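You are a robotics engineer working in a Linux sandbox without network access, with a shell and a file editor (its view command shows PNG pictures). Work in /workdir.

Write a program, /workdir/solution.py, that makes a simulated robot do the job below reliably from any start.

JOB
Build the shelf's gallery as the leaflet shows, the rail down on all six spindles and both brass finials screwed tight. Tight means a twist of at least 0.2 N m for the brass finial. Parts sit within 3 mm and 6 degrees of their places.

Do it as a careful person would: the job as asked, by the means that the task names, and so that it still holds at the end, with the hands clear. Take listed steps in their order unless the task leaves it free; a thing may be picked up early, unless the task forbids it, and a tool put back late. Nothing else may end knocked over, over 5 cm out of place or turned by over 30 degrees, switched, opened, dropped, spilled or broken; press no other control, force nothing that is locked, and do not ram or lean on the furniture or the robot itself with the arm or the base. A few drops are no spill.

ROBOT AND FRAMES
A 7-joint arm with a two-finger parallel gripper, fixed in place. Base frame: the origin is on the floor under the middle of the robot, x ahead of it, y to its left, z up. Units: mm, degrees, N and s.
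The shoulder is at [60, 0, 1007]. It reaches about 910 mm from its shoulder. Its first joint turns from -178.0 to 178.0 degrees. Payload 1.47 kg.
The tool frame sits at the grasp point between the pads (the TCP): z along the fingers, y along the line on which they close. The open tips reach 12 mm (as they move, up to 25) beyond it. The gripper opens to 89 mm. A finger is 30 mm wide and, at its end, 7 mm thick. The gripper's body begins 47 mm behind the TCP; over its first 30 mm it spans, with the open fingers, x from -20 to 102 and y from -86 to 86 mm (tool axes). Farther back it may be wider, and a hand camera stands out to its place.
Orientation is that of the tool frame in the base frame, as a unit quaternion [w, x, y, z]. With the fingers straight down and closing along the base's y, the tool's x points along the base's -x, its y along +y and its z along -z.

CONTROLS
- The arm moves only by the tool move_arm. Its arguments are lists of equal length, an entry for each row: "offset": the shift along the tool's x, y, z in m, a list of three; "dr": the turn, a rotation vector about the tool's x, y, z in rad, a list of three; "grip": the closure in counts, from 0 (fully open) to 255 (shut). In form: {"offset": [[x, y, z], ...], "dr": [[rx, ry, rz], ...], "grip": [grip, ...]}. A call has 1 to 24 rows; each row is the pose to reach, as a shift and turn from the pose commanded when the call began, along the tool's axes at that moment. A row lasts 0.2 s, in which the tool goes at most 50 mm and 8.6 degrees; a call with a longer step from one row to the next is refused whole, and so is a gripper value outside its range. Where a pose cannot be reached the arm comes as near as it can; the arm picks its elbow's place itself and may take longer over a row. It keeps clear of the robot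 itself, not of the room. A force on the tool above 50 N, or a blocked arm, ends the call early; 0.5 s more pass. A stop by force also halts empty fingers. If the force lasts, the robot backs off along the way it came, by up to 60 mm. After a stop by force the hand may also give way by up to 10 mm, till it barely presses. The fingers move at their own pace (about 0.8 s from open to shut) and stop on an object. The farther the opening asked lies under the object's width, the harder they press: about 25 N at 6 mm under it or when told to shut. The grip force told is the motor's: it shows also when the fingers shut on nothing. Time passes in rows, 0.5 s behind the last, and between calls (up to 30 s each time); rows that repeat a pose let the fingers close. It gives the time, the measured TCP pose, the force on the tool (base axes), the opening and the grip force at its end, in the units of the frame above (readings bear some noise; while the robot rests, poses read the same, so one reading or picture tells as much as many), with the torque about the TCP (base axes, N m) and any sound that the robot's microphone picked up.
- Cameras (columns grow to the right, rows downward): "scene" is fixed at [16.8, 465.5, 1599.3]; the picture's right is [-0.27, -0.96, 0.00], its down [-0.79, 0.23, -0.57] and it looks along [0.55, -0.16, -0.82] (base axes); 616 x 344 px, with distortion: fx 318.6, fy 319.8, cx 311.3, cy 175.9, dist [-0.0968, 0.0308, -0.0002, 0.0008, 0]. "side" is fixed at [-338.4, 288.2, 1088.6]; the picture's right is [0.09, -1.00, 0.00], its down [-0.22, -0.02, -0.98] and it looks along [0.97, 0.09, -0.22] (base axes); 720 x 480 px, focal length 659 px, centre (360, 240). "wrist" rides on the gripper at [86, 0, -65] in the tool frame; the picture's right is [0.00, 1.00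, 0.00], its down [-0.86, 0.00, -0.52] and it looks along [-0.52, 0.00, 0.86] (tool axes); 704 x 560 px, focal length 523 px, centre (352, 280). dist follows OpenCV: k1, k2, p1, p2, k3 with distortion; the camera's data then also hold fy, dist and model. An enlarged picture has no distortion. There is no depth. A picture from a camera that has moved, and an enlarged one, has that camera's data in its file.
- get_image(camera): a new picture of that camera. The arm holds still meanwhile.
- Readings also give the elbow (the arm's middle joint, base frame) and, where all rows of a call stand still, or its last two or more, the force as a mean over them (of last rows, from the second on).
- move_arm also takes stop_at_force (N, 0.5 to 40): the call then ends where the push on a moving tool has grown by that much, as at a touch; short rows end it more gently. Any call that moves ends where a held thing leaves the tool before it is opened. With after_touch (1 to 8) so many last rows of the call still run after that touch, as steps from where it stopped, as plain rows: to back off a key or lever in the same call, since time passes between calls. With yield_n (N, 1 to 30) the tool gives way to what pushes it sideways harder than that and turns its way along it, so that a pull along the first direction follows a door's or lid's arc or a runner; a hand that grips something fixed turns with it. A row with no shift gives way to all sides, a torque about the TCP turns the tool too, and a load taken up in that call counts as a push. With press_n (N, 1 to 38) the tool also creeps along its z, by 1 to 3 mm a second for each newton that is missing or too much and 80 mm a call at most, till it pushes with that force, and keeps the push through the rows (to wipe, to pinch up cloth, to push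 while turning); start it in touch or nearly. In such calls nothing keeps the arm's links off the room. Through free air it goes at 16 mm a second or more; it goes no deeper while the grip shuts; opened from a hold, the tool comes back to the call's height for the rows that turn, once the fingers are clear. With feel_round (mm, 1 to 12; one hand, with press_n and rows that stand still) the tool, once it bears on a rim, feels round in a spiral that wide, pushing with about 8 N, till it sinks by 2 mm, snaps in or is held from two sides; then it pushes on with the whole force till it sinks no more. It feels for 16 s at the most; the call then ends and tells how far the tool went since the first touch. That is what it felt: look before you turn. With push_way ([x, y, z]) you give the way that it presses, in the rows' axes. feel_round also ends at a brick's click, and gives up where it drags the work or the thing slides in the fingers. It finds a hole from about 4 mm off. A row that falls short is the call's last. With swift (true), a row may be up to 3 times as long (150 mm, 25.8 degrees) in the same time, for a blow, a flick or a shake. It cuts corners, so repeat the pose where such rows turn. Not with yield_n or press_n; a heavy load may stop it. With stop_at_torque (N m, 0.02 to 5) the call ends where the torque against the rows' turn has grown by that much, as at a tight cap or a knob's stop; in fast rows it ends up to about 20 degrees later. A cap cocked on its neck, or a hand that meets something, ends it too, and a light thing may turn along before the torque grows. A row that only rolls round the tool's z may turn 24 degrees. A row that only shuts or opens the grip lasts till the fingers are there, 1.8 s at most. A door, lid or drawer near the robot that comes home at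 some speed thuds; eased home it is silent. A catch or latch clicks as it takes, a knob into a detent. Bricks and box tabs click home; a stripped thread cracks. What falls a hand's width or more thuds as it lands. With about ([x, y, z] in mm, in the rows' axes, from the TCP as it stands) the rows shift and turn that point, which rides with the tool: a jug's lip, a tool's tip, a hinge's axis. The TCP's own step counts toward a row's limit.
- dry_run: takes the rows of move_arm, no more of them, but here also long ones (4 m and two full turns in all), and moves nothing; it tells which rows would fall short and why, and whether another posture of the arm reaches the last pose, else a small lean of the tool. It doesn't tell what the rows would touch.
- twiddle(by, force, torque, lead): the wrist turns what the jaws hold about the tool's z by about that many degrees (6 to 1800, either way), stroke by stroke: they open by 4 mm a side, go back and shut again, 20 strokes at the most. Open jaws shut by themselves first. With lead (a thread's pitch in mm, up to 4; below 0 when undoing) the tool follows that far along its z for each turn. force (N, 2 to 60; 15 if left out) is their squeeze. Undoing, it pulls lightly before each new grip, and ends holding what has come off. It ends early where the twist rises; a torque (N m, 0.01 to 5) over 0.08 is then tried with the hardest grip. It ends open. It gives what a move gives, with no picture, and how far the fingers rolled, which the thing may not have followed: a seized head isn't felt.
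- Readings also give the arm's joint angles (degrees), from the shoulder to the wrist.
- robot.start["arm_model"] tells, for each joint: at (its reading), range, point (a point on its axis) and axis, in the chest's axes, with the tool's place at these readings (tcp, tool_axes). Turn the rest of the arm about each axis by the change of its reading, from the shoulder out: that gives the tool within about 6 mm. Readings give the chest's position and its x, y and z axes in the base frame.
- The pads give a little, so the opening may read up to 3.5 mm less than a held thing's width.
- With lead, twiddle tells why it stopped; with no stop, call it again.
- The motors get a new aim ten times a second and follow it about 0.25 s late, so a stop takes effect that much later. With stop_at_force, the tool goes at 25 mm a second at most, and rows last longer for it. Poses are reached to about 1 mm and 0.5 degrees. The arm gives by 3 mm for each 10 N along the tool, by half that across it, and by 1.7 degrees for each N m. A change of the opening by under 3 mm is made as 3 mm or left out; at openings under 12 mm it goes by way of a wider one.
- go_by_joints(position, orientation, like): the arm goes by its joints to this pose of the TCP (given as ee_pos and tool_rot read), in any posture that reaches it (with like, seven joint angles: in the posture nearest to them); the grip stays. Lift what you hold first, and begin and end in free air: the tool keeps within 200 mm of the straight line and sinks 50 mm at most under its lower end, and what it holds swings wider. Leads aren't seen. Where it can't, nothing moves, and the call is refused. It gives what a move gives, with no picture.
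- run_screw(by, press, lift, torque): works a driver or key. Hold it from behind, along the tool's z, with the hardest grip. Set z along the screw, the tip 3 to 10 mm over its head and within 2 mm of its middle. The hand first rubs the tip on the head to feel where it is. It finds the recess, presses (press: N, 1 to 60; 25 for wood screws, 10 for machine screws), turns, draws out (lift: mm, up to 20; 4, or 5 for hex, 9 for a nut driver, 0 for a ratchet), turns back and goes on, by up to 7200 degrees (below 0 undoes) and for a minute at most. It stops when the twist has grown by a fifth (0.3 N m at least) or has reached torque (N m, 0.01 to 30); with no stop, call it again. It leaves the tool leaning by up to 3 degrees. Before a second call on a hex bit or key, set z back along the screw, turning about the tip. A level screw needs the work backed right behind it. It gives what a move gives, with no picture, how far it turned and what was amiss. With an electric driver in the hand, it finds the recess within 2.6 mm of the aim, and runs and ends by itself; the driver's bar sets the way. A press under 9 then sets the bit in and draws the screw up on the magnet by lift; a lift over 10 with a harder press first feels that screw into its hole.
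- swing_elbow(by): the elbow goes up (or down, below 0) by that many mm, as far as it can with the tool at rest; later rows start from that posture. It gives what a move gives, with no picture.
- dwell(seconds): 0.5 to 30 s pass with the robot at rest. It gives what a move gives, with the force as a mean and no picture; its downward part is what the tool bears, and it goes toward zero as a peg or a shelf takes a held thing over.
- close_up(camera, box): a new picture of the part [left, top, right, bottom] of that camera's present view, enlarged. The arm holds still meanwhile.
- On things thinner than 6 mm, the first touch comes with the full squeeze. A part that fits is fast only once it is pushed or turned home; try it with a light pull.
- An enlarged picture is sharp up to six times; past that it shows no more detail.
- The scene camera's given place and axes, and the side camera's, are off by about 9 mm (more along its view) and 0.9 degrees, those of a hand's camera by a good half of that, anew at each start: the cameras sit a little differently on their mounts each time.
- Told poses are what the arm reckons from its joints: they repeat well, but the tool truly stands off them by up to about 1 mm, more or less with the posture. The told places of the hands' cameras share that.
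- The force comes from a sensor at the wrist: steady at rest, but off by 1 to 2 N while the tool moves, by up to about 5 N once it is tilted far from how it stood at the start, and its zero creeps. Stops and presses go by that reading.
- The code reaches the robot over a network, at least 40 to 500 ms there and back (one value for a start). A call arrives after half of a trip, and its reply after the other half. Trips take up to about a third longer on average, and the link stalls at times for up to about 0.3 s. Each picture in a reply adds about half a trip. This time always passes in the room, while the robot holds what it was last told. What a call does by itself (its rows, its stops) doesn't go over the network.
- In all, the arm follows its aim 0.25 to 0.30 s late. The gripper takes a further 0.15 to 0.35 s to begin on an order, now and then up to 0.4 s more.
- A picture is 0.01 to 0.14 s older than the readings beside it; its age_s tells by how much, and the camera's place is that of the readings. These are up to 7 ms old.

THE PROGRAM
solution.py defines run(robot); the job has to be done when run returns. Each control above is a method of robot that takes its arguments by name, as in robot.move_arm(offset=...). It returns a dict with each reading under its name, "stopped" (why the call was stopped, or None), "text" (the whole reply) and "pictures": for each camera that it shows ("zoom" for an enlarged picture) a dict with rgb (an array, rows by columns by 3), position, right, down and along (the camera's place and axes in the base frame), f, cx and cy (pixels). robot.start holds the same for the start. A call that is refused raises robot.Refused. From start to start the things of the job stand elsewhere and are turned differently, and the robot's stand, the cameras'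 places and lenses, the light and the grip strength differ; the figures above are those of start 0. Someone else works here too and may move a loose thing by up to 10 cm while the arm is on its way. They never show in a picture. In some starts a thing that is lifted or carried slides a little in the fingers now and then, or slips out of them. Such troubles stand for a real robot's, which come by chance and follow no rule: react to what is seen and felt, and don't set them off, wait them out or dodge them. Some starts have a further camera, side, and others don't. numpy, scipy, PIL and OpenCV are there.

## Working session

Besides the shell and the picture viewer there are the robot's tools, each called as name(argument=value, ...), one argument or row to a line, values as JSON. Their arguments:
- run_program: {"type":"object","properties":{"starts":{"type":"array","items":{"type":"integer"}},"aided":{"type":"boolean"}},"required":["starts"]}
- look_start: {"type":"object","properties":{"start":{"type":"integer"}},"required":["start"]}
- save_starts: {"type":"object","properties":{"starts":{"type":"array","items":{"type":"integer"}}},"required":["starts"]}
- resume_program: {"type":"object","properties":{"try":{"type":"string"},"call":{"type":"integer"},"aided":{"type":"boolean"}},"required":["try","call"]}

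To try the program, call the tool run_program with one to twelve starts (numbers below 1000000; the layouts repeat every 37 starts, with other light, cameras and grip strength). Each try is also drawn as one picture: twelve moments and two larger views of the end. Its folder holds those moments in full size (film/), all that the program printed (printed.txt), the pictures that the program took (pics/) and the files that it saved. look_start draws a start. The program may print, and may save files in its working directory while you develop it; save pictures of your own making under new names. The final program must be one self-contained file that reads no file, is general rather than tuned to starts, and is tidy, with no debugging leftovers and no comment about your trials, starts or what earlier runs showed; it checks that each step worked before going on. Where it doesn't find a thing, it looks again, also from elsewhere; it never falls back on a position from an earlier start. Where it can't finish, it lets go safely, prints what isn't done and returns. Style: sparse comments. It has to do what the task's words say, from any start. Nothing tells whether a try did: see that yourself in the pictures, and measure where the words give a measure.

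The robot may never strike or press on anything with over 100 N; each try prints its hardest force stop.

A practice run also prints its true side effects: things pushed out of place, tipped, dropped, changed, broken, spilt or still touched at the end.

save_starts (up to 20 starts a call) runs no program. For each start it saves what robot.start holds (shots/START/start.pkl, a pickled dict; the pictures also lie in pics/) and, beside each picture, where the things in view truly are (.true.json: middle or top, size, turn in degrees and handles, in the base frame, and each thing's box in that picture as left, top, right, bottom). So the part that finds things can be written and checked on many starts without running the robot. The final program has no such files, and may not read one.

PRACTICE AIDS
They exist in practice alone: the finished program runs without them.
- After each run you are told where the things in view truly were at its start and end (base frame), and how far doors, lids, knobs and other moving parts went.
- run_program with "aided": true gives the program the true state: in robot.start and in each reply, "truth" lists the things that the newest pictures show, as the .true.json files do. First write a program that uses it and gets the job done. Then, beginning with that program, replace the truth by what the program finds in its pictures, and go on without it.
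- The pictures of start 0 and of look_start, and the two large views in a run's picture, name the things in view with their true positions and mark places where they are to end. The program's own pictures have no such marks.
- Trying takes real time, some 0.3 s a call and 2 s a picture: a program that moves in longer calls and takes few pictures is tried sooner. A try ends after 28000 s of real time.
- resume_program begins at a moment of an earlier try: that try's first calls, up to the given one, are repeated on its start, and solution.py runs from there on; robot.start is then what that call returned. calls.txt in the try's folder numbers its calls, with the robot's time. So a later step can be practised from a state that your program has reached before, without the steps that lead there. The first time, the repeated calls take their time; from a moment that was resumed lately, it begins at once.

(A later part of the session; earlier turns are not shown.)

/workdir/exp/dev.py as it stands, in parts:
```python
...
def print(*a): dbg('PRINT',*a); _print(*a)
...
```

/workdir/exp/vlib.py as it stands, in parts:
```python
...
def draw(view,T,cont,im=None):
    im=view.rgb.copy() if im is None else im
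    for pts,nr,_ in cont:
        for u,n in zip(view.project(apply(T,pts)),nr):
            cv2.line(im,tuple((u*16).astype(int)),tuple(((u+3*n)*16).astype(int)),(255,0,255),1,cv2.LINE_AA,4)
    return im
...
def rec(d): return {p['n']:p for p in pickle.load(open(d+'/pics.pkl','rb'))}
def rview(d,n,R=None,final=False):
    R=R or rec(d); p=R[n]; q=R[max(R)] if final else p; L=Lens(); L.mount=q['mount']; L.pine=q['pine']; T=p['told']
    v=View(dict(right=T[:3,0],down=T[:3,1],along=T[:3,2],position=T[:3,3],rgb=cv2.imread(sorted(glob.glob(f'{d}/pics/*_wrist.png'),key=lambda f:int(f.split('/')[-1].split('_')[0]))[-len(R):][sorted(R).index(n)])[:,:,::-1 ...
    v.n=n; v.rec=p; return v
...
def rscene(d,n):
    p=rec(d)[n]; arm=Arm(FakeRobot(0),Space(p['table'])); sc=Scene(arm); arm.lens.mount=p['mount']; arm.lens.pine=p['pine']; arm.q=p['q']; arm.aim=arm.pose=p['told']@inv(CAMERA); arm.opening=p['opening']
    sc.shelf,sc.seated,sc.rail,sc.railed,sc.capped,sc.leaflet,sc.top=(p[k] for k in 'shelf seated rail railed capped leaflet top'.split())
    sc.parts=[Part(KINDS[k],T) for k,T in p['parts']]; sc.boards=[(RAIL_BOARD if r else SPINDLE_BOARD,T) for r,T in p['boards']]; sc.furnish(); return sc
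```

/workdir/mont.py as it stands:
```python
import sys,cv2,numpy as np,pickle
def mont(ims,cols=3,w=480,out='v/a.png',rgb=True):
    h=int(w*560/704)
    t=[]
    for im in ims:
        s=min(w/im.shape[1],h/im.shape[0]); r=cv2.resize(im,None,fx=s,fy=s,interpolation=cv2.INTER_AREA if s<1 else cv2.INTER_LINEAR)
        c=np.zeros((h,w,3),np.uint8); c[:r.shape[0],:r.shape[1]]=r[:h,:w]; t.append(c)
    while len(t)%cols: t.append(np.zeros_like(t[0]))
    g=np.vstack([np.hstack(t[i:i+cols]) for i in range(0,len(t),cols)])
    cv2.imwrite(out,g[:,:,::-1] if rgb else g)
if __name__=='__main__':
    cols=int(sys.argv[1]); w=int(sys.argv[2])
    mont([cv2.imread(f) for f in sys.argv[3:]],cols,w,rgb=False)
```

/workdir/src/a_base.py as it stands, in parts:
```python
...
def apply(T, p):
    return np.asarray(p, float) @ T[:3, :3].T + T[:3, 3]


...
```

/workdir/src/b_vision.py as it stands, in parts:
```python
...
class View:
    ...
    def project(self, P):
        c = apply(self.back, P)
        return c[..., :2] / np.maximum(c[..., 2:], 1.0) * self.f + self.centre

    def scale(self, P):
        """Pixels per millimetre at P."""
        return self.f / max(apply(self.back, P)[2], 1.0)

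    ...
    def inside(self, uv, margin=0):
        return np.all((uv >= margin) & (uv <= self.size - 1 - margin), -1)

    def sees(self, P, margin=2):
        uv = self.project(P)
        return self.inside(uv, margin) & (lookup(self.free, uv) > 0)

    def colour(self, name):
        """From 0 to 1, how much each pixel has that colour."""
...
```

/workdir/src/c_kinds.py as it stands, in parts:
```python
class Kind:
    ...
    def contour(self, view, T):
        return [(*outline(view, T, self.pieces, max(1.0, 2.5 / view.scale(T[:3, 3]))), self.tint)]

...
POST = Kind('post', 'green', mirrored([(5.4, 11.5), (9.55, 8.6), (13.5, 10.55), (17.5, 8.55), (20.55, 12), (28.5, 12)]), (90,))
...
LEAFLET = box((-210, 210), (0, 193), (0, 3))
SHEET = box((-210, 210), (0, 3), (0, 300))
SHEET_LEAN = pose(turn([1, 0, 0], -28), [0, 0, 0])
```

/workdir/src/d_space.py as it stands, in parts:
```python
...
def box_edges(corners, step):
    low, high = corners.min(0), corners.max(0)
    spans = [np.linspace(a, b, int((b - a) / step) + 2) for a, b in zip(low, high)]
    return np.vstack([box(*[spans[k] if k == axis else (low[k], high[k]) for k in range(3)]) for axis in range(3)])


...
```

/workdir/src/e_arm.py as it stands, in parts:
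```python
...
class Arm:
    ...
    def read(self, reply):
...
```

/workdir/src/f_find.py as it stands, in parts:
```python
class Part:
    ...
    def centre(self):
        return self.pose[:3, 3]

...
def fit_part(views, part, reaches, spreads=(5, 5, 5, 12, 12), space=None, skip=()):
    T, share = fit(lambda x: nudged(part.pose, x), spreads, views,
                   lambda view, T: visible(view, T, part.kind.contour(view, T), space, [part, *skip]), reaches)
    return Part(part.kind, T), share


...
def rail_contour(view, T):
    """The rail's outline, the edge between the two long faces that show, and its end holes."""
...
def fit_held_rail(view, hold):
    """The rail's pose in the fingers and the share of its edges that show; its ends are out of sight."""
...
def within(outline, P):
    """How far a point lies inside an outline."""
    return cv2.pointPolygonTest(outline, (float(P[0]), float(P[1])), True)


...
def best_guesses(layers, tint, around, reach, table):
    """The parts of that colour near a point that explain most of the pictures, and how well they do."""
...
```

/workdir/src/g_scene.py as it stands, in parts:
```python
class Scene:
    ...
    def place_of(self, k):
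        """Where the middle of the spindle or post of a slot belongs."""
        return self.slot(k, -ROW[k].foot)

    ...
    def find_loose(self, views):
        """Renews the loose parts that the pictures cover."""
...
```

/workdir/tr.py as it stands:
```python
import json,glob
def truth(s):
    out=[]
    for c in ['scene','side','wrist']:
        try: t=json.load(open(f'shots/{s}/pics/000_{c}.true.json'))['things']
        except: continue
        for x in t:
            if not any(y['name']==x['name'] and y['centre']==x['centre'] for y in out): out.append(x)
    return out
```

```bash
cd /workdir; tail -qn1 runs/024_*/log.txt; W=230 ./lg 024_start9 | grep -n -B3 -A3 "not where it was" | grep -v "^.*PRINT\|put_away\|seat_next the" | head -24; echo; W=200 ./lg 024_start0 | grep -B12 "does not stand" | head -16;  W=260 ./lg 024_start0 | sed -n '/> mount_rail/,$p' | grep -v "standing\|hover fit" | head -90
```

```text
END calls 459 pics 122 real 1416 cpu 131
END calls 329 pics 93 real 588 cpu 116
END calls 483 pics 143 real 1447 cpu 102
END calls 293 pics 102 real 535 cpu 112
92-#154 5  p [334.6 304.1 881.8] F [-0.4  0.  -0.3] w 23.2 
93-standing white spindle 0.36 share 0.96 d [-0.87 -0.54  0.36] r [-0.17 -0.1   0.  ] [155]
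94-> seat_next
95:! inspect the white spindle is not where it was
99-> survey
100-< track_shelf True share 0.89 d [-0.4  -0.18 -0.09] r [ 0.    0.   -0.04] [161, 163, 165] 
--
137-#220 5  p [296.  338.3 881.3] F [-0.5 -0.1 -0.1] w 30.4 
138-standing post -0.38 share 0.83 d [-1.16 -0.04 -0.38] r [-0.22  0.08  0.  ] [221]
139-> seat_next
140:! inspect the white spindle is not where it was
144-#226 13 {'sf': 8} p [173.7 662.  948. ] F [-0.3 -0.6 -0.1] w 30.4 
145-> survey
--
148-< fit_rail (T[337.8 144.8 762.4] z[ 0.01  0.01 -1.  ] 0.96)  
149-< take_stock None table 739.5 rail T[337.8 144.8 762.4] z[ 0.01  0.01 -1.  ] boards 3 leaflet True parts finial@[108.4 492.5 747.5]/141 finial@[537.7 -38.7 752. ]/85 white spindle@[107.8 742.5 790. ]/5 16s
150-> seat_next
151:! inspect the white spindle is not where it was
155-> survey
156-< track_shelf True share 0.89 d [ 0.08  0.06 -0.1 ] r [0.   0.   0.02] [250, 252, 254] 
--
158-< fit_rail (T[337.9 145.1 763.3] z[-0.01 -0.01  1.  ] 0.97)  
159-< take_stock None table 739.5 rail T[337.9 145.1 763.3] z[-0.01 -0.01  1.  ] boards 3 leaflet True parts finial@[109.4 492.3 750.2]/76 finial@[537.9 -39.  751.3]/87 white spindle@[110.5 738.3 802.2]/6 15s
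160-> seat_next

#238 16 {'sf': 4.0} p [861.2 212.4 780.9] F [ 1.1 -0.2  0.2] w 38.5 
#239 2  p [861.3 212.3 781.3] F [ 1.1 -0.3  0.7] w 22.5 
#240 8  p [861.1 212.3 835.4] F [ 0.7 -0.4 -0.1] w 22.5 
< measure_hold False still 1.00 moved 1.00 d [ 0.22  0.28 -0.43] r 0.4 free [ 0.33  0.26 -0.64] 0.2 v244 
< track_shelf True share 1.00 d [ 0.53 -0.34 -0.41] r [0.   0.   0.15] [244] 
#245 1  p [681.8 221.6 903.1] F [ 0.4 -0.3  0.2] w 22.5 
#246 10 {'sf': 3} p [681.8 222.4 878.1] F [0.5 0.2 0. ] w 22.5 
#247 21 {'sf': 5} p [682.3 221.9 803.3] F [ 0.4 -0.5  0.7] w 22.5 stopped in row 21: TOUCH
#248 2  p [682.3 222.  803.3] F [ 0.7 -0.2  0.2] w 31.5 
#249 5  p [681.3 221.8 878.3] F [ 0.4 -0.3 -0.1] w 31.5 
standing post None share 0.92 d [-0.04  0.06  1.05] r [ 0.18  1.34 -0.  ] [250]
standing post 3.58 share 0.64 d [-0.67  1.46  3.58] r [-0.41 -0.26 -0.  ] [252, 255]
! seat_next the post does not stand in its place
PRINT looking again: the post does not stand in its place
> mount_rail
< measure_hold False share 0.51 d [-0.    0.09  0.13] r [0.   3.65 0.64] [323] 
< track_shelf True share 0.98 d [-1.01 -0.3   0.04] r [0.   0.   0.08] [323] 
#324 1  p [554.4 361.  879.1] F [-0.1  0.2 -0.3] w 22.0 
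#325 8 {'sf': 4} p [554.7 361.2 862.6] F [0.2 0.1 0. ] w 22.0 
#326 12 {'sf': 8} p [555.2 361.  843.7] F [0.4 0.4 3. ] w 22.0 
#327 2  p [554.5 360.6 840.7] F [0.4 0.1 0.6] w 29.2 
#328 4  p [554.5 361.1 896.4] F [0.2 0.  0.6] w 29.2 
< track_shelf True share 0.66 d [ 0.94  0.43 -0.15] r [ 0.    0.   -0.07] [330, 332, 334] 
< audit None seated [0, 1, 2, 3, 4, 5, 6, 7] railed True capped set() 
> cap_next
< inspect finial@[786.6  46.7 760.8]/93 share 0.81 d [ 0.02  0.   -0.  ] r [ 0.03  0.27 -0.  ] [339, 342] 6s
< grasp (inf None)  
> restage finial@[786.6  46.7 760.8]/93 0
< grasp (141.39 G(psi-36 lean57 x-11 z22 open38.8 w25))  
< grasp (121.90 G(psi-76 lean17 x-6 z18 open46.0 w32))  6s
#343 2  p [772.7  67.3 884.9] F [ 0.2 -0.1  0.5] w 46.5 
#347 1  p [786.3  46.4 834.5] F [0.6 0.  0.7] w 46.5 
#348 17 {'sf': 4.0} p [786.5  46.  779. ] F [0.6 0.  0.6] w 46.5 
#349 2  p [786.4  45.9 779. ] F [ 0.5 -0.1  0.5] w 25.5 
#350 8  p [786.3  46.  833.7] F [ 0.8 -0.4 -0.5] w 25.5 
> set_down list8 False
#354 1  p [632.7  59.4 799.2] F [ 0.7  0.1 -0.5] w 25.5 
#355 14 {'sf': 2.5} p [632.7  59.8 769.7] F [0.4 0.2 0.7] w 25.5 stopped in row 12: TOUCH
< land -1.41  7s
#356 2  p [632.6  59.7 769.7] F [0.2 0.5 0.4] w 39.2 
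#357 4  p [636.4  53.  823.8] F [ 0.5 -0.1  0.4] w 39.2 
< set_down finial@[626.6  59.9 751.9]/76  9s
< restage finial@[626.6  59.9 751.9]/76  28s
< inspect finial@[626.   58.9 752.6]/77 share 0.85 d [-0.05 -0.01 -0.02] r [ 0.03  0.04 -0.  ] [359, 362] 4s
< grasp (inf None)  
> restage finial@[626.   58.9 752.6]/77 1
< grasp (95.57 G(psi-42 lean35 x-6 z18 open38.8 w25))  7s
#363 2  p [646.6  34.  874.5] F [0.6 0.3 0.6] w 39.2 
#367 1  p [621.   57.3 825.9] F [ 0.9 -0.1  0.5] w 39.2 
#368 17 {'sf': 4.0} p [621.2  57.2 770.2] F [ 0.5 -0.1  0.2] w 39.2 
#369 2  p [621.2  56.9 770.4] F [ 0.9 -0.3  0.7] w 24.5 
#370 8  p [620.8  56.7 826.2] F [ 0.5 -0.4 -0.3] w 24.5 
> set_down list15 True
< measure_hold False still 0.72 moved 0.81 d [-0.03  0.76 -0.56] r -0.2 free [ 1.7   0.76 -0.93] -0.5 v374 
#375 1  p [626.3  75.4 801.7] F [0.2 0.2 0.1] w 24.5 
#376 14 {'sf': 2.5} p [626.6  75.6 772.7] F [0.5 0.  1.1] w 24.5 stopped in row 12: TOUCH
< land -0.58  10s
#377 2  p [626.6  75.6 772.7] F [0.4 0.  0.6] w 31.5 
#378 4  p [625.9  75.6 826.9] F [ 0.3 -0.1  0.6] w 31.5 
< set_down finial@[626.9  59.8 759.3]/10  12s
< restage finial@[626.9  59.8 759.3]/10  29s
< inspect finial@[625.9  64.6 758.7]/0 share 0.76 d [-0.   -0.02 -0.03] r [0.51 0.   0.  ] [380, 383] 5s
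< grasp (16.56 G(psi0 lean0 x0 z16 open38.8 w25))  
#384 2  p [631.  -28.8 842.5] F [ 0.1 -0.8  0.8] w 38.5 
#389 1  p [626.1  64.6 830.2] F [0.1 0.  0.3] w 38.5 
#390 17 {'sf': 4.0} p [625.6  65.2 774.7] F [0.1 0.2 0.7] w 38.5 
#391 2  p [625.5  65.3 774.8] F [0.2 0.3 0.9] w 24.5 
#392 8  p [625.3  64.9 829.4] F [ 0.2  0.  -0.4] w 24.5 
< measure_hold False still 0.82 moved 0.88 d [-0.1   0.05 -0.16] r 1.1 free [ 0.01  0.06 -0.2 ] 1.7 v395 
< track_shelf True share 0.93 d [-0.06  0.07 -0.01] r [ 0.    0.   -0.02] [395] 
#396 1  p [684.9 232.4 897.1] F [ 0.3 -0.2  0. ] w 24.5 
#397 12 {'sf': 3} p [684.9 232.5 873. ] F [ 0.3 -0.1  1. ] w 24.5 stopped in row 12: TOUCH
#398 10 {'press_n': 6, 'push_way': [0.022769558304437672, 0.003794744932134505, 0.9997335380567769], 'yield_n': 1} p [685.  232.6 873. ] F [ 0.3 -0.5  6. ] w 24.5 
#399 19 {'sf': 2.5} p [684.8 232.4 873. ] F [0.2 0.  1.4] w 24.5 stopped in row 3: TOUCH
> screw 7
#400 twiddle  {'by': 1080, 'force': 15, 'torque': 0.3, 'lead': 1} p [684.1 229.7 871.8] F [0.4 0.1 0.8] w 36.8  mean force: [0.27, -0.16, 0.58] ft_torque: [-0.02, 0.06, 0.01] fingers rolled: 1060.0 strokes: 7
#401 twiddle  {'by': 1080, 'force': 15, 'torque': 0.3, 'lead': 1} p [682.6 230.7 869. ] F [ 0.3 -0.2  0.6] w 37.5  mean force: [0.6, -0.41, 0.0] ft_torque: [0.03, 0.05, 0.0] fingers rolled: 900.0 strokes: 6
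#402 twiddle  {'by': 1080, 'force': 15, 'torque': 0.3, 'lead': 1} p [682.4 231.  867.8] F [0.7 0.1 0.8] w 37.5 the twist at the wrist rose to the torque asked for mean force: [0.72, -0.11, 0.48] ft_torque: [-0.01, 0.11, 0.01] fingers rolled: 208.0 strokes:
#403 4  p [682.6 231.  923. ] F [ 0.4 -0.7 -0.3] w 37.5 
< track_shelf True share 0.97 d [-1.   -2.34  0.11] r [ 0.   0.  -0.4] [405, 407] 
> cap_next
< inspect finial@[371.  604.6 761.4]/92 share 0.92 d [ 0.01 -0.01 -0.01] r [0.08 0.12 0.  ] [410, 413] 7s
< grasp (inf None)  
> restage finial@[371.  604.6 761.4]/92 0
< grasp (104.51 G(psi-42 lean50 x-6 z18 open38.8 w25))  3s
#414 2  p [282.  611.2 850.9] F [ 1.3 -0.6  0.4] w 37.5 
#419 1  p [365.6 596.  833.3] F [ 0.6 -0.7  0.1] w 37.5 
#420 17 {'sf': 4.0} p [365.6 595.9 777.3] F [ 0.9 -0.6  0.6] w 37.5 
#421 2  p [365.7 595.9 777.4] F [ 1.  -0.4  0.6] w 24.8 
#422 8  p [365.2 595.6 831.8] F [ 0.6 -0.7 -0.2] w 24.8 
> set_down list15 True
< measure_hold False still 0.35 moved 0.78 d [-0.06  0.27 -0.43] r 0.0 free [-0.69  0.33 -2.41] 1.6 v427 
#428 1  p [183.8 505.2 801.8] F [ 0.8 -0.2 -0.2] w 24.8 
#429 14 {'sf': 2.5} p [184.2 505.2 775.2] F [ 0.8 -0.1  0.8] w 24.8 stopped in row 10: TOUCH
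< land 0.89  12s
#430 2  p [184.1 505.2 775.2] F [ 0.7 -0.5  0.3] w 31.5 
#431 4  p [184.2 505.2 830.4] F [ 0.6 -0.3  0.1] w 31.5 
< set_down finial@[191.5 492.9 760.8]/10  14s
< restage finial@[191.5 492.9 760.8]/10  31s
< inspect finial@[190.1 494.  758.4]/0 share 0.80 d [0.04 0.01 0.04] r [-0.08  1.38  0.  ] [433, 435] 4s
< grasp (2.05 G(psi0 lean0 x0 z16 open38.8 w25))  
#436 2  p [159.8 488.6 879.3] F [ 0.8 -0.4  0.2] w 38.8 
#440 1  p [190.5 493.9 829.6] F [ 0.5 -0.1  0.2] w 38.8 
#441 17 {'sf': 4.0} p [190.1 493.7 774.6] F [ 0.6 -0.3  0.6] w 38.8 
```

```bash
cd /workdir && cat >> exp/vlib.py <<'EOF'
def crop(v,P,r=45,im=None,out=360):
    im=v.rgb if im is None else im; c=v.project(P); k=out/(2*r*v.scale(P))
    return cv2.warpAffine(im,np.array([[k,0,out/2-k*c[0]],[0,k,out/2-k*c[1]]]),(out,out),flags=cv2.INTER_CUBIC)
def tile(ims,cols,out='v/a.png'):
    ims=list(ims)
    while len(ims)%cols: ims.append(0*ims[0])
    cv2.imwrite(out,np.vstack([np.hstack(ims[i:i+cols]) for i in range(0,len(ims),cols)])[:,:,::-1])
def grey3(a): return (np.dstack([a]*3)*255).astype(np.uint8)
EOF
grep -m1 take_stock runs/024_start9/log.txt | cut -c1-700
cat > exp/x.py <<'EOF'
exec(open('exp/vlib.py').read())
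d='runs/024_start9'; R=rec(d); print(sorted(R)[-14:])
P=np.array([171,519,787.]); ims=[]
vs=[rview(d,n,R) for n in sorted(R)[-12:]]
vs=[v for v in vs if v.sees(P[None],20)[0]][:5]
ims=[crop(v,P,70,out=260) for v in vs]+[crop(v,P,70,grey3(v.colour('white')),260) for v in vs]
d='runs/024_start0'; R=rec(d); vs=[rview(d,n,R) for n in (250,252,255)]; P=np.array([684,230,790.])
ims+=[crop(v,P,50,out=260) for v in vs]+[crop(v,P,50,grey3(v.colour('green')),260) for v in vs[:2]]
tile(ims,5)
EOF
python3 exp/x.py
```

```text
< take_stock None table 739.5 rail T[337.9 145.2 763.7] z[ 0.01  0.01 -1.  ] boards 3 leaflet True parts post@[172.1 341.8 769. ]/1 green spindle@[667.8 -58.  787.2]/1 post@[745.1  70.2 777. ]/0 green spindle@[195.  455.1 787.8]/0 finial@[109.9 492.3 752. ]/76 finial@[538.  -38.4 752.9]/79 white spindle@[611.8 -15.8 787.7]/0 white spindle@[647.8  32.1 787.2]/0 white spindle@[110.  742.5 791.1]/7 white spindle@[224.2 542.9 786.8]/0 white spindle@[168.6 520.2 786.9]/0 34s
[266, 268, 270, 272, 274, 276, 278, 280, 282, 284, 286, 288, 290, 292]
```

View /workdir/v/a.png

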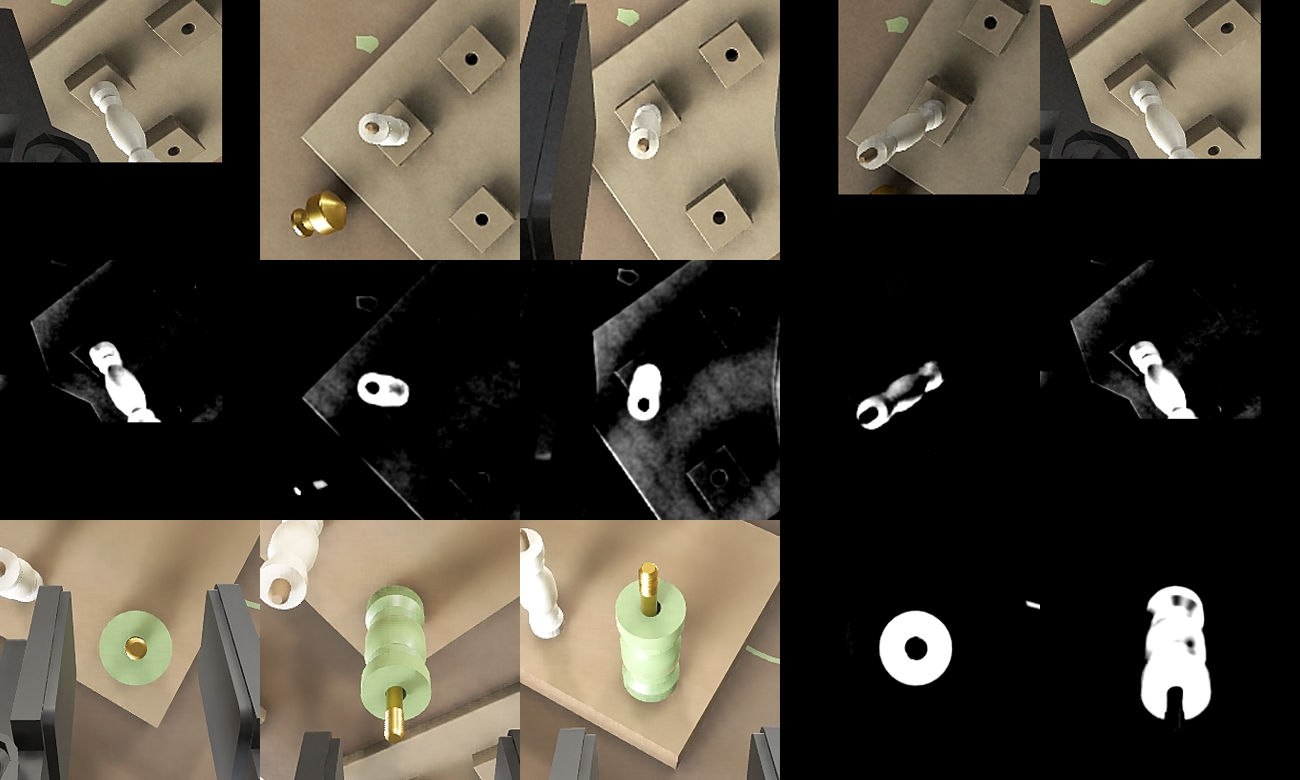

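```bash
cd /workdir && cat > exp/x.py <<'EOF'
exec(open('exp/vlib.py').read())
d='runs/024_start9'; R=rec(d)
vs=[rview(d,n,R) for n in range(272,289,2)]
sc=rscene(d,272); print(sc.top, within(sc.top,[108,742]))
oi=identify
def identify(views, layers, tint, around, table, space):
    r=oi(views,layers,tint,around,table,space)
    if tint=='white':
        options = best_guesses(layers, tint, around, 40, table)
        options = options and best_guesses(layers, tint, options[0][0].centre, 10, table)
        print(around,r and r.centre,[(p.centre.round(),round(q,2),round(fit_part(views,p,(4,2,1.2))[1],2)) for p,q in options[:2]])
    return r
sc.parts=[]; sc.find_loose(vs); print([(p.kind.name,p.centre) for p in sc.parts])
P=np.array([108,742,790.]); ims=[crop(v,P,90,out=300) for v in vs if v.inside(v.project(P))][:2]
d='runs/024_start0'; R=rec(d); vs=[rview(d,n,R) for n in (252,255)]; sc=rscene(d,252); T=sc.place_of(7)
for reaches in ((4,2,1,.6),(1.5,1,.6)):
    p,s=fit_part(vs,Part(POST,T),reaches,(1.5,1.5,4,4,4),sc.space,[('seated',7),('rod',7)]); print(p.centre-T[:3,3],s)
ims+=[crop(v,T[:3,3],40,draw(v,p.pose,POST.contour(v,p.pose)),300) for v in vs]
tile(ims,4)
EOF
python3 exp/x.py
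```

```text
[[-121.65  518.75]
 [ 727.1  -330.  ]
 [1218.35  161.25]
 [ 369.6  1010.  ]] 4.523374270928521
[109.6  744.32 774.51] [110.31 738.42 802.48] [(array([109., 739., 800.]), np.float32(0.67), np.float64(0.6))]
[168.4  519.56 774.51] None [(array([168., 521., 787.]), np.float32(0.22), np.float64(0.86))]
[300.86 816.51 774.51] None []
[ 766.72 -287.31  774.51] None []
[318.87 808.38 774.51] None []
[142.88 518.31 774.51] None [(array([168., 519., 787.]), np.float32(0.22), np.float64(0.86))]
[465.3  569.67 774.51] None []
[763.26 138.75 774.51] None []
[ 32.11 661.09 774.51] None []
[680.42 281.84 774.51] None []
[700.6  260.77 774.51] None []
[ 771.18 -164.24  774.51] None []
[ 772.75 -144.67  774.51] None []
[('finial', array([110.53, 492.17, 752.58])), ('finial', array([537.63, -38.93, 751.51])), ('white spindle', array([110.31, 738.42, 802.48]))]
[0.54 1.51 3.58] 0.6439232409381663
[0.55 0.27 0.81] 0.455531453362256
```

View /workdir/v/a.png

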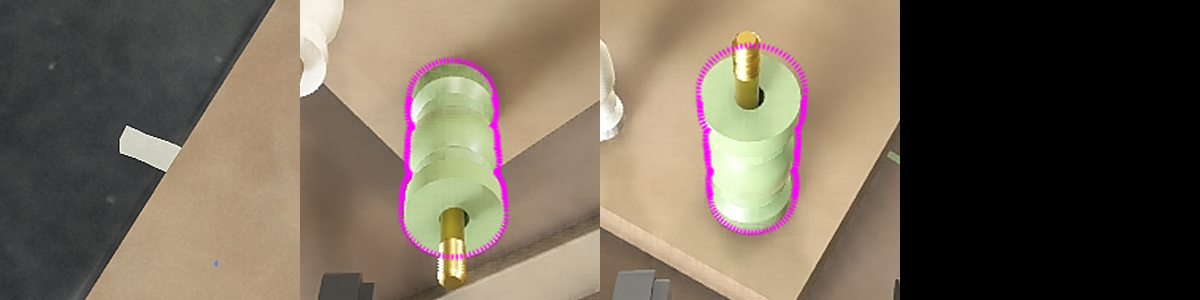

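```bash
cd /workdir && W=210 ./lg 024_start16 | grep -v "hover fit\|fit_rail\|audit\|PRINT\|! seat_next\|! restage" | awk '/left the tool/&&!s{s=NR} {a[NR]=$0} END{for(i=s-8;i<=NR;i++)print a[i]}' | cut -c1-210 | head -90
```

```text
> seat_next
< inspect post@[732.6  84.3 777.1]/0 share 0.81 d [ 0.    0.01 -0.  ] r [ 0.01  0.01 -0.  ] [185, 188] 7s
< grasp (19.59 G(psi12 lean12 x-0 z16 open38 w24))  
#189 2  p [702.5  -3.1 857.4] F [0.4 0.  0. ] w 38.3 
#194 1  p [728.9  84.4 848.3] F [ 0.  -0.3 -0.1] w 38.3 
#195 17 {'sf': 4.0} p [728.7  85.  793.2] F [ 0.  -0.5  0. ] w 38.3 
#196 2  p [728.7  85.  793.4] F [ 0.1 -0.4  0.1] w 21.3 
#197 8  p [728.6  85.  847.2] F [ 0.  0. -1.] w 21.3 
#199 go_by_joints   p [602.6 208.2 905.7] F [0.6 3.5 1.2] w 0.0 the held thing left the tool; the commanded pose is now the measured one
! line_up the arm was stopped: the held thing left the tool; the commanded pose is now the measured one
> put_away
#200 2  p [604.3 199.8 903.1] F [ 0.2 -0.4 -0.4] w 30.8 
> survey
< track_shelf True share 0.79 d [-0.47  0.95 -0.21] r [0.   0.   0.02] [202, 204, 206] 
< take_stock None table 739.4 rail T[284.3 311.3 762.1] z[-0.02 -0.02  1.  ] boards 3 leaflet True parts post@[157.2 675.4 769.1]/1 post@[694.7 286.1 751. ]/89 finial@[588.6 -11.4 751.5]/79 finial@[215.5 590.
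> seat_next
< inspect post@[694.2 285.3 750.4]/90 share 0.90 d [-0. -0. -0.] r [ 0.01  0.02 -0.  ] [221, 225] 17s
< grasp (inf None)  
> restage post@[694.2 285.3 750.4]/90 0
< grasp (inf None)  
< grasp (106.43 G(psi-90 lean16 x-11 z22 open30 w24))  
#226 2  p [608.4 322.4 829.6] F [-0.4 -0.3 -0.7] w 30.8 
#231 1  p [683.4 264.1 824.2] F [-0.1 -0.2 -0.5] w 30.8 
#232 16 {'sf': 4.0} p [695.7 272.3 772.8] F [-0.2 -0.3 -0.4] w 30.8 stopped in row 16: TOUCH
#233 1  p [695.7 272.5 773.9] F [ 0.   0.  -0.5] w 30.8 
#234 2  p [697.9 272.9 783.6] F [-1.5 -1.3  9.1] w 0.0 
#235 2  p [697.9 273.  783.3] F [ 0.1 -0.2 -0.7] w 30.0 
> put_away
#236 13 {'sf': 8} p [682.7 263.1 826.7] F [ 0.2 -0.2 -0.8] w 30.0 
! put_away the arm was stopped: fell short
> put_away
#237 13 {'sf': 8} p [670.7 254.3 879.7] F [ 0.3  0.1 -0.8] w 30.0 
> survey
< track_shelf True share 0.79 d [-0.08  0.14 -0.24] r [ 0.    0.   -0.01] [239, 241, 243] 
< take_stock None table 739.4 rail T[284.4 311.3 762.3] z[-0.02 -0.02  1.  ] boards 3 leaflet True parts post@[700.8 290.  750.7]/89 post@[157.  675.6 768.9]/1 finial@[588.7 -11.3 751.8]/78 finial@[215.5 590.
> seat_next
< inspect post@[156.7 674.8 768.3]/0 share 0.85 d [ 0.02 -0.01 -0.  ] r [0.01 0.   0.  ] [257, 259] 16s
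< grasp (19.03 G(psi12 lean12 x-0 z16 open38 w24))  
#260 2  p [135.  682.8 889.3] F [-0.1 -0.3 -0.5] w 38.1 
#264 1  p [155.5 671.5 839.5] F [-0.1  0.2 -0.5] w 38.1 
#265 16 {'sf': 4.0} p [155.7 671.3 784.2] F [ 0.   0.  -0.4] w 38.1 
#266 2  p [155.6 671.2 784.3] F [ 0.1  0.  -0.4] w 21.3 
#267 8  p [156.2 670.9 839. ] F [-0.3  0.  -0.8] w 21.3 
< measure_hold False still 0.78 moved 0.77 d [ 0.33 -0.17 -0.33] r 0.4 free [ 0.49 -0.18 -0.58] 0.5 v270 
< track_shelf True share 0.87 d [ 0.45 -0.76  0.19] r [ 0.    0.   -0.01] [270] 
#271 1  p [283.5 473.2 906.3] F [-0.2  0.1 -0.6] w 21.3 
#272 10 {'sf': 3} p [283.3 472.5 884.6] F [-0.3 -0.4 -0.9] w 21.3 stopped in row 10: TOUCH
#273 10 {'press_n': 6, 'push_way': [-0.2020656083638466, 0.0013050565801185122, 0.979371117980243], 'yield_n': 1} p [282.7 472.1 864. ] F [ 0.2  0.5 -0.9] w 21.3 
#274 17 {'sf': 5} p [282.5 471.8 806.3] F [0.  0.  0.2] w 21.3 stopped in row 16: TOUCH
#275 2  p [282.5 471.9 806.2] F [ 0.   0.2 -0.5] w 30.5 
#276 5  p [283.  471.3 881. ] F [ 0.   0.1 -0.5] w 30.5 
standing post 0.12 share 0.84 d [ 0.   -1.41  0.12] r [ 0.14  0.14 -0.  ] [277]
> seat_next
< inspect post@[700.4 289.4 750.3]/90 share 0.90 d [-0.01  0.01  0.  ] r [-0.02 -0.06 -0.  ] [281, 285] 7s
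< grasp (inf None)  
> restage post@[700.4 289.4 750.3]/90 0
< grasp (inf None)  
< grasp (93.33 G(psi-90 lean8 x0 z19 open30 w24))  
#286 2  p [687.1 307.4 870.9] F [-0.2  0.2 -0.4] w 30.5 
#292 1  p [692.8 282.9 823.6] F [-0.1  0.2 -0.3] w 30.5 
#293 16 {'sf': 4.0} p [696.8 286.3 783.8] F [-0.2  0.  -0.5] w 30.5 stopped in row 10: TOUCH
> put_away
#294 13 {'sf': 8} p [691.  281.4 838.4] F [-0.2 -0.2 -0.4] w 30.5 
> survey
< track_shelf True share 0.76 d [-0.49  0.68 -0.16] r [0.   0.   0.02] [297, 299, 301] 
< take_stock None table 739.4 rail T[284.5 311.4 762.5] z[-0.01 -0.01  1.  ] boards 3 leaflet True parts post@[700.7 290.1 751.2]/89 finial@[588.8 -11.3 751.3]/77 finial@[215.6 590.6 760.3]/91 17s
> seat_next
< inspect post@[700.1 289.4 750.5]/90 share 0.92 d [-0.    0.01  0.  ] r [-0.01 -0.    0.  ] [316, 320] 14s
< grasp (inf None)  
> restage post@[700.1 289.4 750.5]/90 0
< grasp (inf None)  
< grasp (105.85 G(psi-90 lean16 x11 z22 open33 w24))  
#321 2  p [614.3 326.3 830.6] F [-0.2 -0.1 -0.7] w 33.5 
#326 1  p [676.9 284.1 824.5] F [ 0.1  0.  -0.7] w 33.5 
#327 16 {'sf': 4.0} p [687.6 292.6 776.1] F [-0.7 -0.5 -0.6] w 33.2 stopped in row 16: TOUCH
> put_away
#328 13 {'sf': 8} p [676.  282.5 829.3] F [-0.1 -0.1 -0.9] w 33.5 
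END calls 329 pics 93 real 588 cpu 116
```

```bash
cd /workdir && W=200 ./lg 024_start5 | grep -B7 -m1 "fell short"; echo ...; W=330 ./lg 024_start5 | sed -n '/> screw 0/,$p' | grep -v "fit_rail\|PRINT\|take_stock\|put_away"| head -32
```

```text
< measure_hold False share 0.53 d [-0.   -0.25  1.16] r [ 0.02 -4.66 -1.09] [262] 
< track_shelf True share 1.00 d [-0.    0.03  0.  ] r [0.   0.   0.18] [262] 
#263 1  p [444.9 320.  877.7] F [ 0.   0.2 -0.8] w 21.8 
#264 8 {'sf': 4} p [444.8 320.4 861. ] F [ 0.1  0.2 -0.8] w 21.8 
#265 12 {'sf': 8} p [445.3 320.6 842.8] F [-0.6  0.   4.3] w 21.8 
#266 2  p [445.3 320.6 842.8] F [-0.2 -0.1 -0.3] w 29.2 
#267 4  p [444.5 319.8 894.7] F [-0.1 -0.1 -0.3] w 29.2 
! mount_rail the arm was stopped: fell short
...
> screw 0
#397 twiddle  {'by': 1080, 'force': 15, 'torque': 0.3, 'lead': 1} p [316.4 450.4 869.1] F [-0.5  0.3  0.1] w 37.4  mean force: [-0.56, 0.36, 0.05] ft_torque: [-0.05, -0.06, 0.01] fingers rolled: 1060.0 strokes: 7
#398 twiddle  {'by': 1080, 'force': 15, 'torque': 0.3, 'lead': 1} p [317.1 450.2 868.2] F [-0.1  0.4  0. ] w 37.4  mean force: [-0.08, 0.4, 0.02] ft_torque: [-0.04, -0.01, 0.0] fingers rolled: 890.0 strokes: 6
#399 twiddle  {'by': 1080, 'force': 15, 'torque': 0.3, 'lead': 1} p [317.9 450.7 867.8] F [-0.3  0.5 -0.2] w 37.4 it turns too hard, or the strokes slip, at about 0.27 N m mean force: [-0.29, 0.55, -0.2] ft_torque: [-0.05, -0.02, 0.01] fingers rolled: 388.0 strokes: 7 stopped: it turns too hard, or the strokes slip, at about
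#400 4  p [318.1 450.6 923.1] F [ 0.1  0.4 -0.3] w 37.4 
< track_shelf True share 1.00 d [ 0.56 -0.71  0.38] r [0.   0.   0.14] [402, 404] 
standing finial -2.58 share 0.75 d [-0.11  0.05 -2.58] r [-0.11 -0.74  0.  ] [402, 404]
! screw the finial is not tight
! cap_next the finial is not tight
> survey
< track_shelf True share 0.81 d [ 0.3  -0.13  0.13] r [ 0.    0.   -0.06] [406, 408, 410] 
standing finial -2.83 share 0.70 d [ 0.03  0.14 -2.83] r [-0.44  0.51 -0.  ] [406, 408, 410]
standing finial -2.43 share 0.65 d [-0.36  0.04 -2.43] r [ 0.33 -2.15  0.  ] [406, 408, 410]
< audit None seated [0, 1, 2, 3, 4, 5, 6, 7] railed True capped {0, 7} 
> resume_screwing 0
< track_shelf False share 0.46 d [-0.41 -0.12 -0.73] r [ 0.    0.   -0.01] [424, 426, 428] 
! resume_screwing the shelf is not where it was
> survey
< track_shelf True share 0.80 d [-0.05 -0.06  0.18] r [0.   0.   0.01] [432, 434, 436] 
standing finial -2.82 share 0.72 d [ 0.18  0.27 -2.82] r [1.33 0.22 0.  ] [432, 434, 436]
standing finial -2.30 share 0.63 d [-0.53  0.09 -2.3 ] r [ 0.25 -2.46  0.  ] [432, 434, 436]
< audit None seated [0, 1, 2, 3, 4, 5, 6, 7] railed True capped {0, 7} 
> resume_screwing 0
< track_shelf False share 0.47 d [-0.35 -0.18 -0.86] r [0.   0.   0.02] [450, 452, 454] 
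! resume_screwing the shelf is not where it was
> survey
< track_shelf True share 0.84 d [0.15 0.11 0.14] r [0. 0. 0.] [458, 460, 462] 
standing finial -2.23 share 0.73 d [ 0.03  0.15 -2.23] r [0.61 0.57 0.  ] [458, 460, 462]
standing finial -2.11 share 0.73 d [-0.58  0.02 -2.11] r [-0.39 -1.46 -0.  ] [458, 460, 462]
< audit None seated [0, 1, 2, 3, 4, 5, 6, 7] railed True capped {0, 7} 
> resume_screwing 0
< track_shelf False share 0.47 d [-0.61 -0.1  -0.52] r [ 0.    0.   -0.07] [476, 478, 480] 
```

```bash
cd /workdir && cat > exp/x.py <<'EOF'
exec(open('exp/vlib.py').read())
d='runs/024_start16'; R=rec(d); ims=[]
sc=rscene(d,291)
for n in (281,285,291):
    v=rview(d,n,R); im=v.rgb.copy()
    for T,c in ((sc.leaflet,LEAFLET),(sc.leaflet@SHEET_LEAN,SHEET)):
        for u in v.project(apply(T,box_edges(c,4))): cv2.circle(im,tuple(int(x) for x in u),1,(255,0,255),-1)
    ims.append(im)
d='runs/024_start5'; R=rec(d); v=rview(d,262,R); h,s=fit_held_rail(v,R[262]['hold']); print(s)
ims.append(draw(v,v.tool@h,rail_contour(v,v.tool@h)))
tile([cv2.resize(i,None,fx=.9,fy=.9,interpolation=cv2.INTER_AREA) for i in ims],2)
EOF
python3 exp/x.py
```

```text
0.8783783783783784
```

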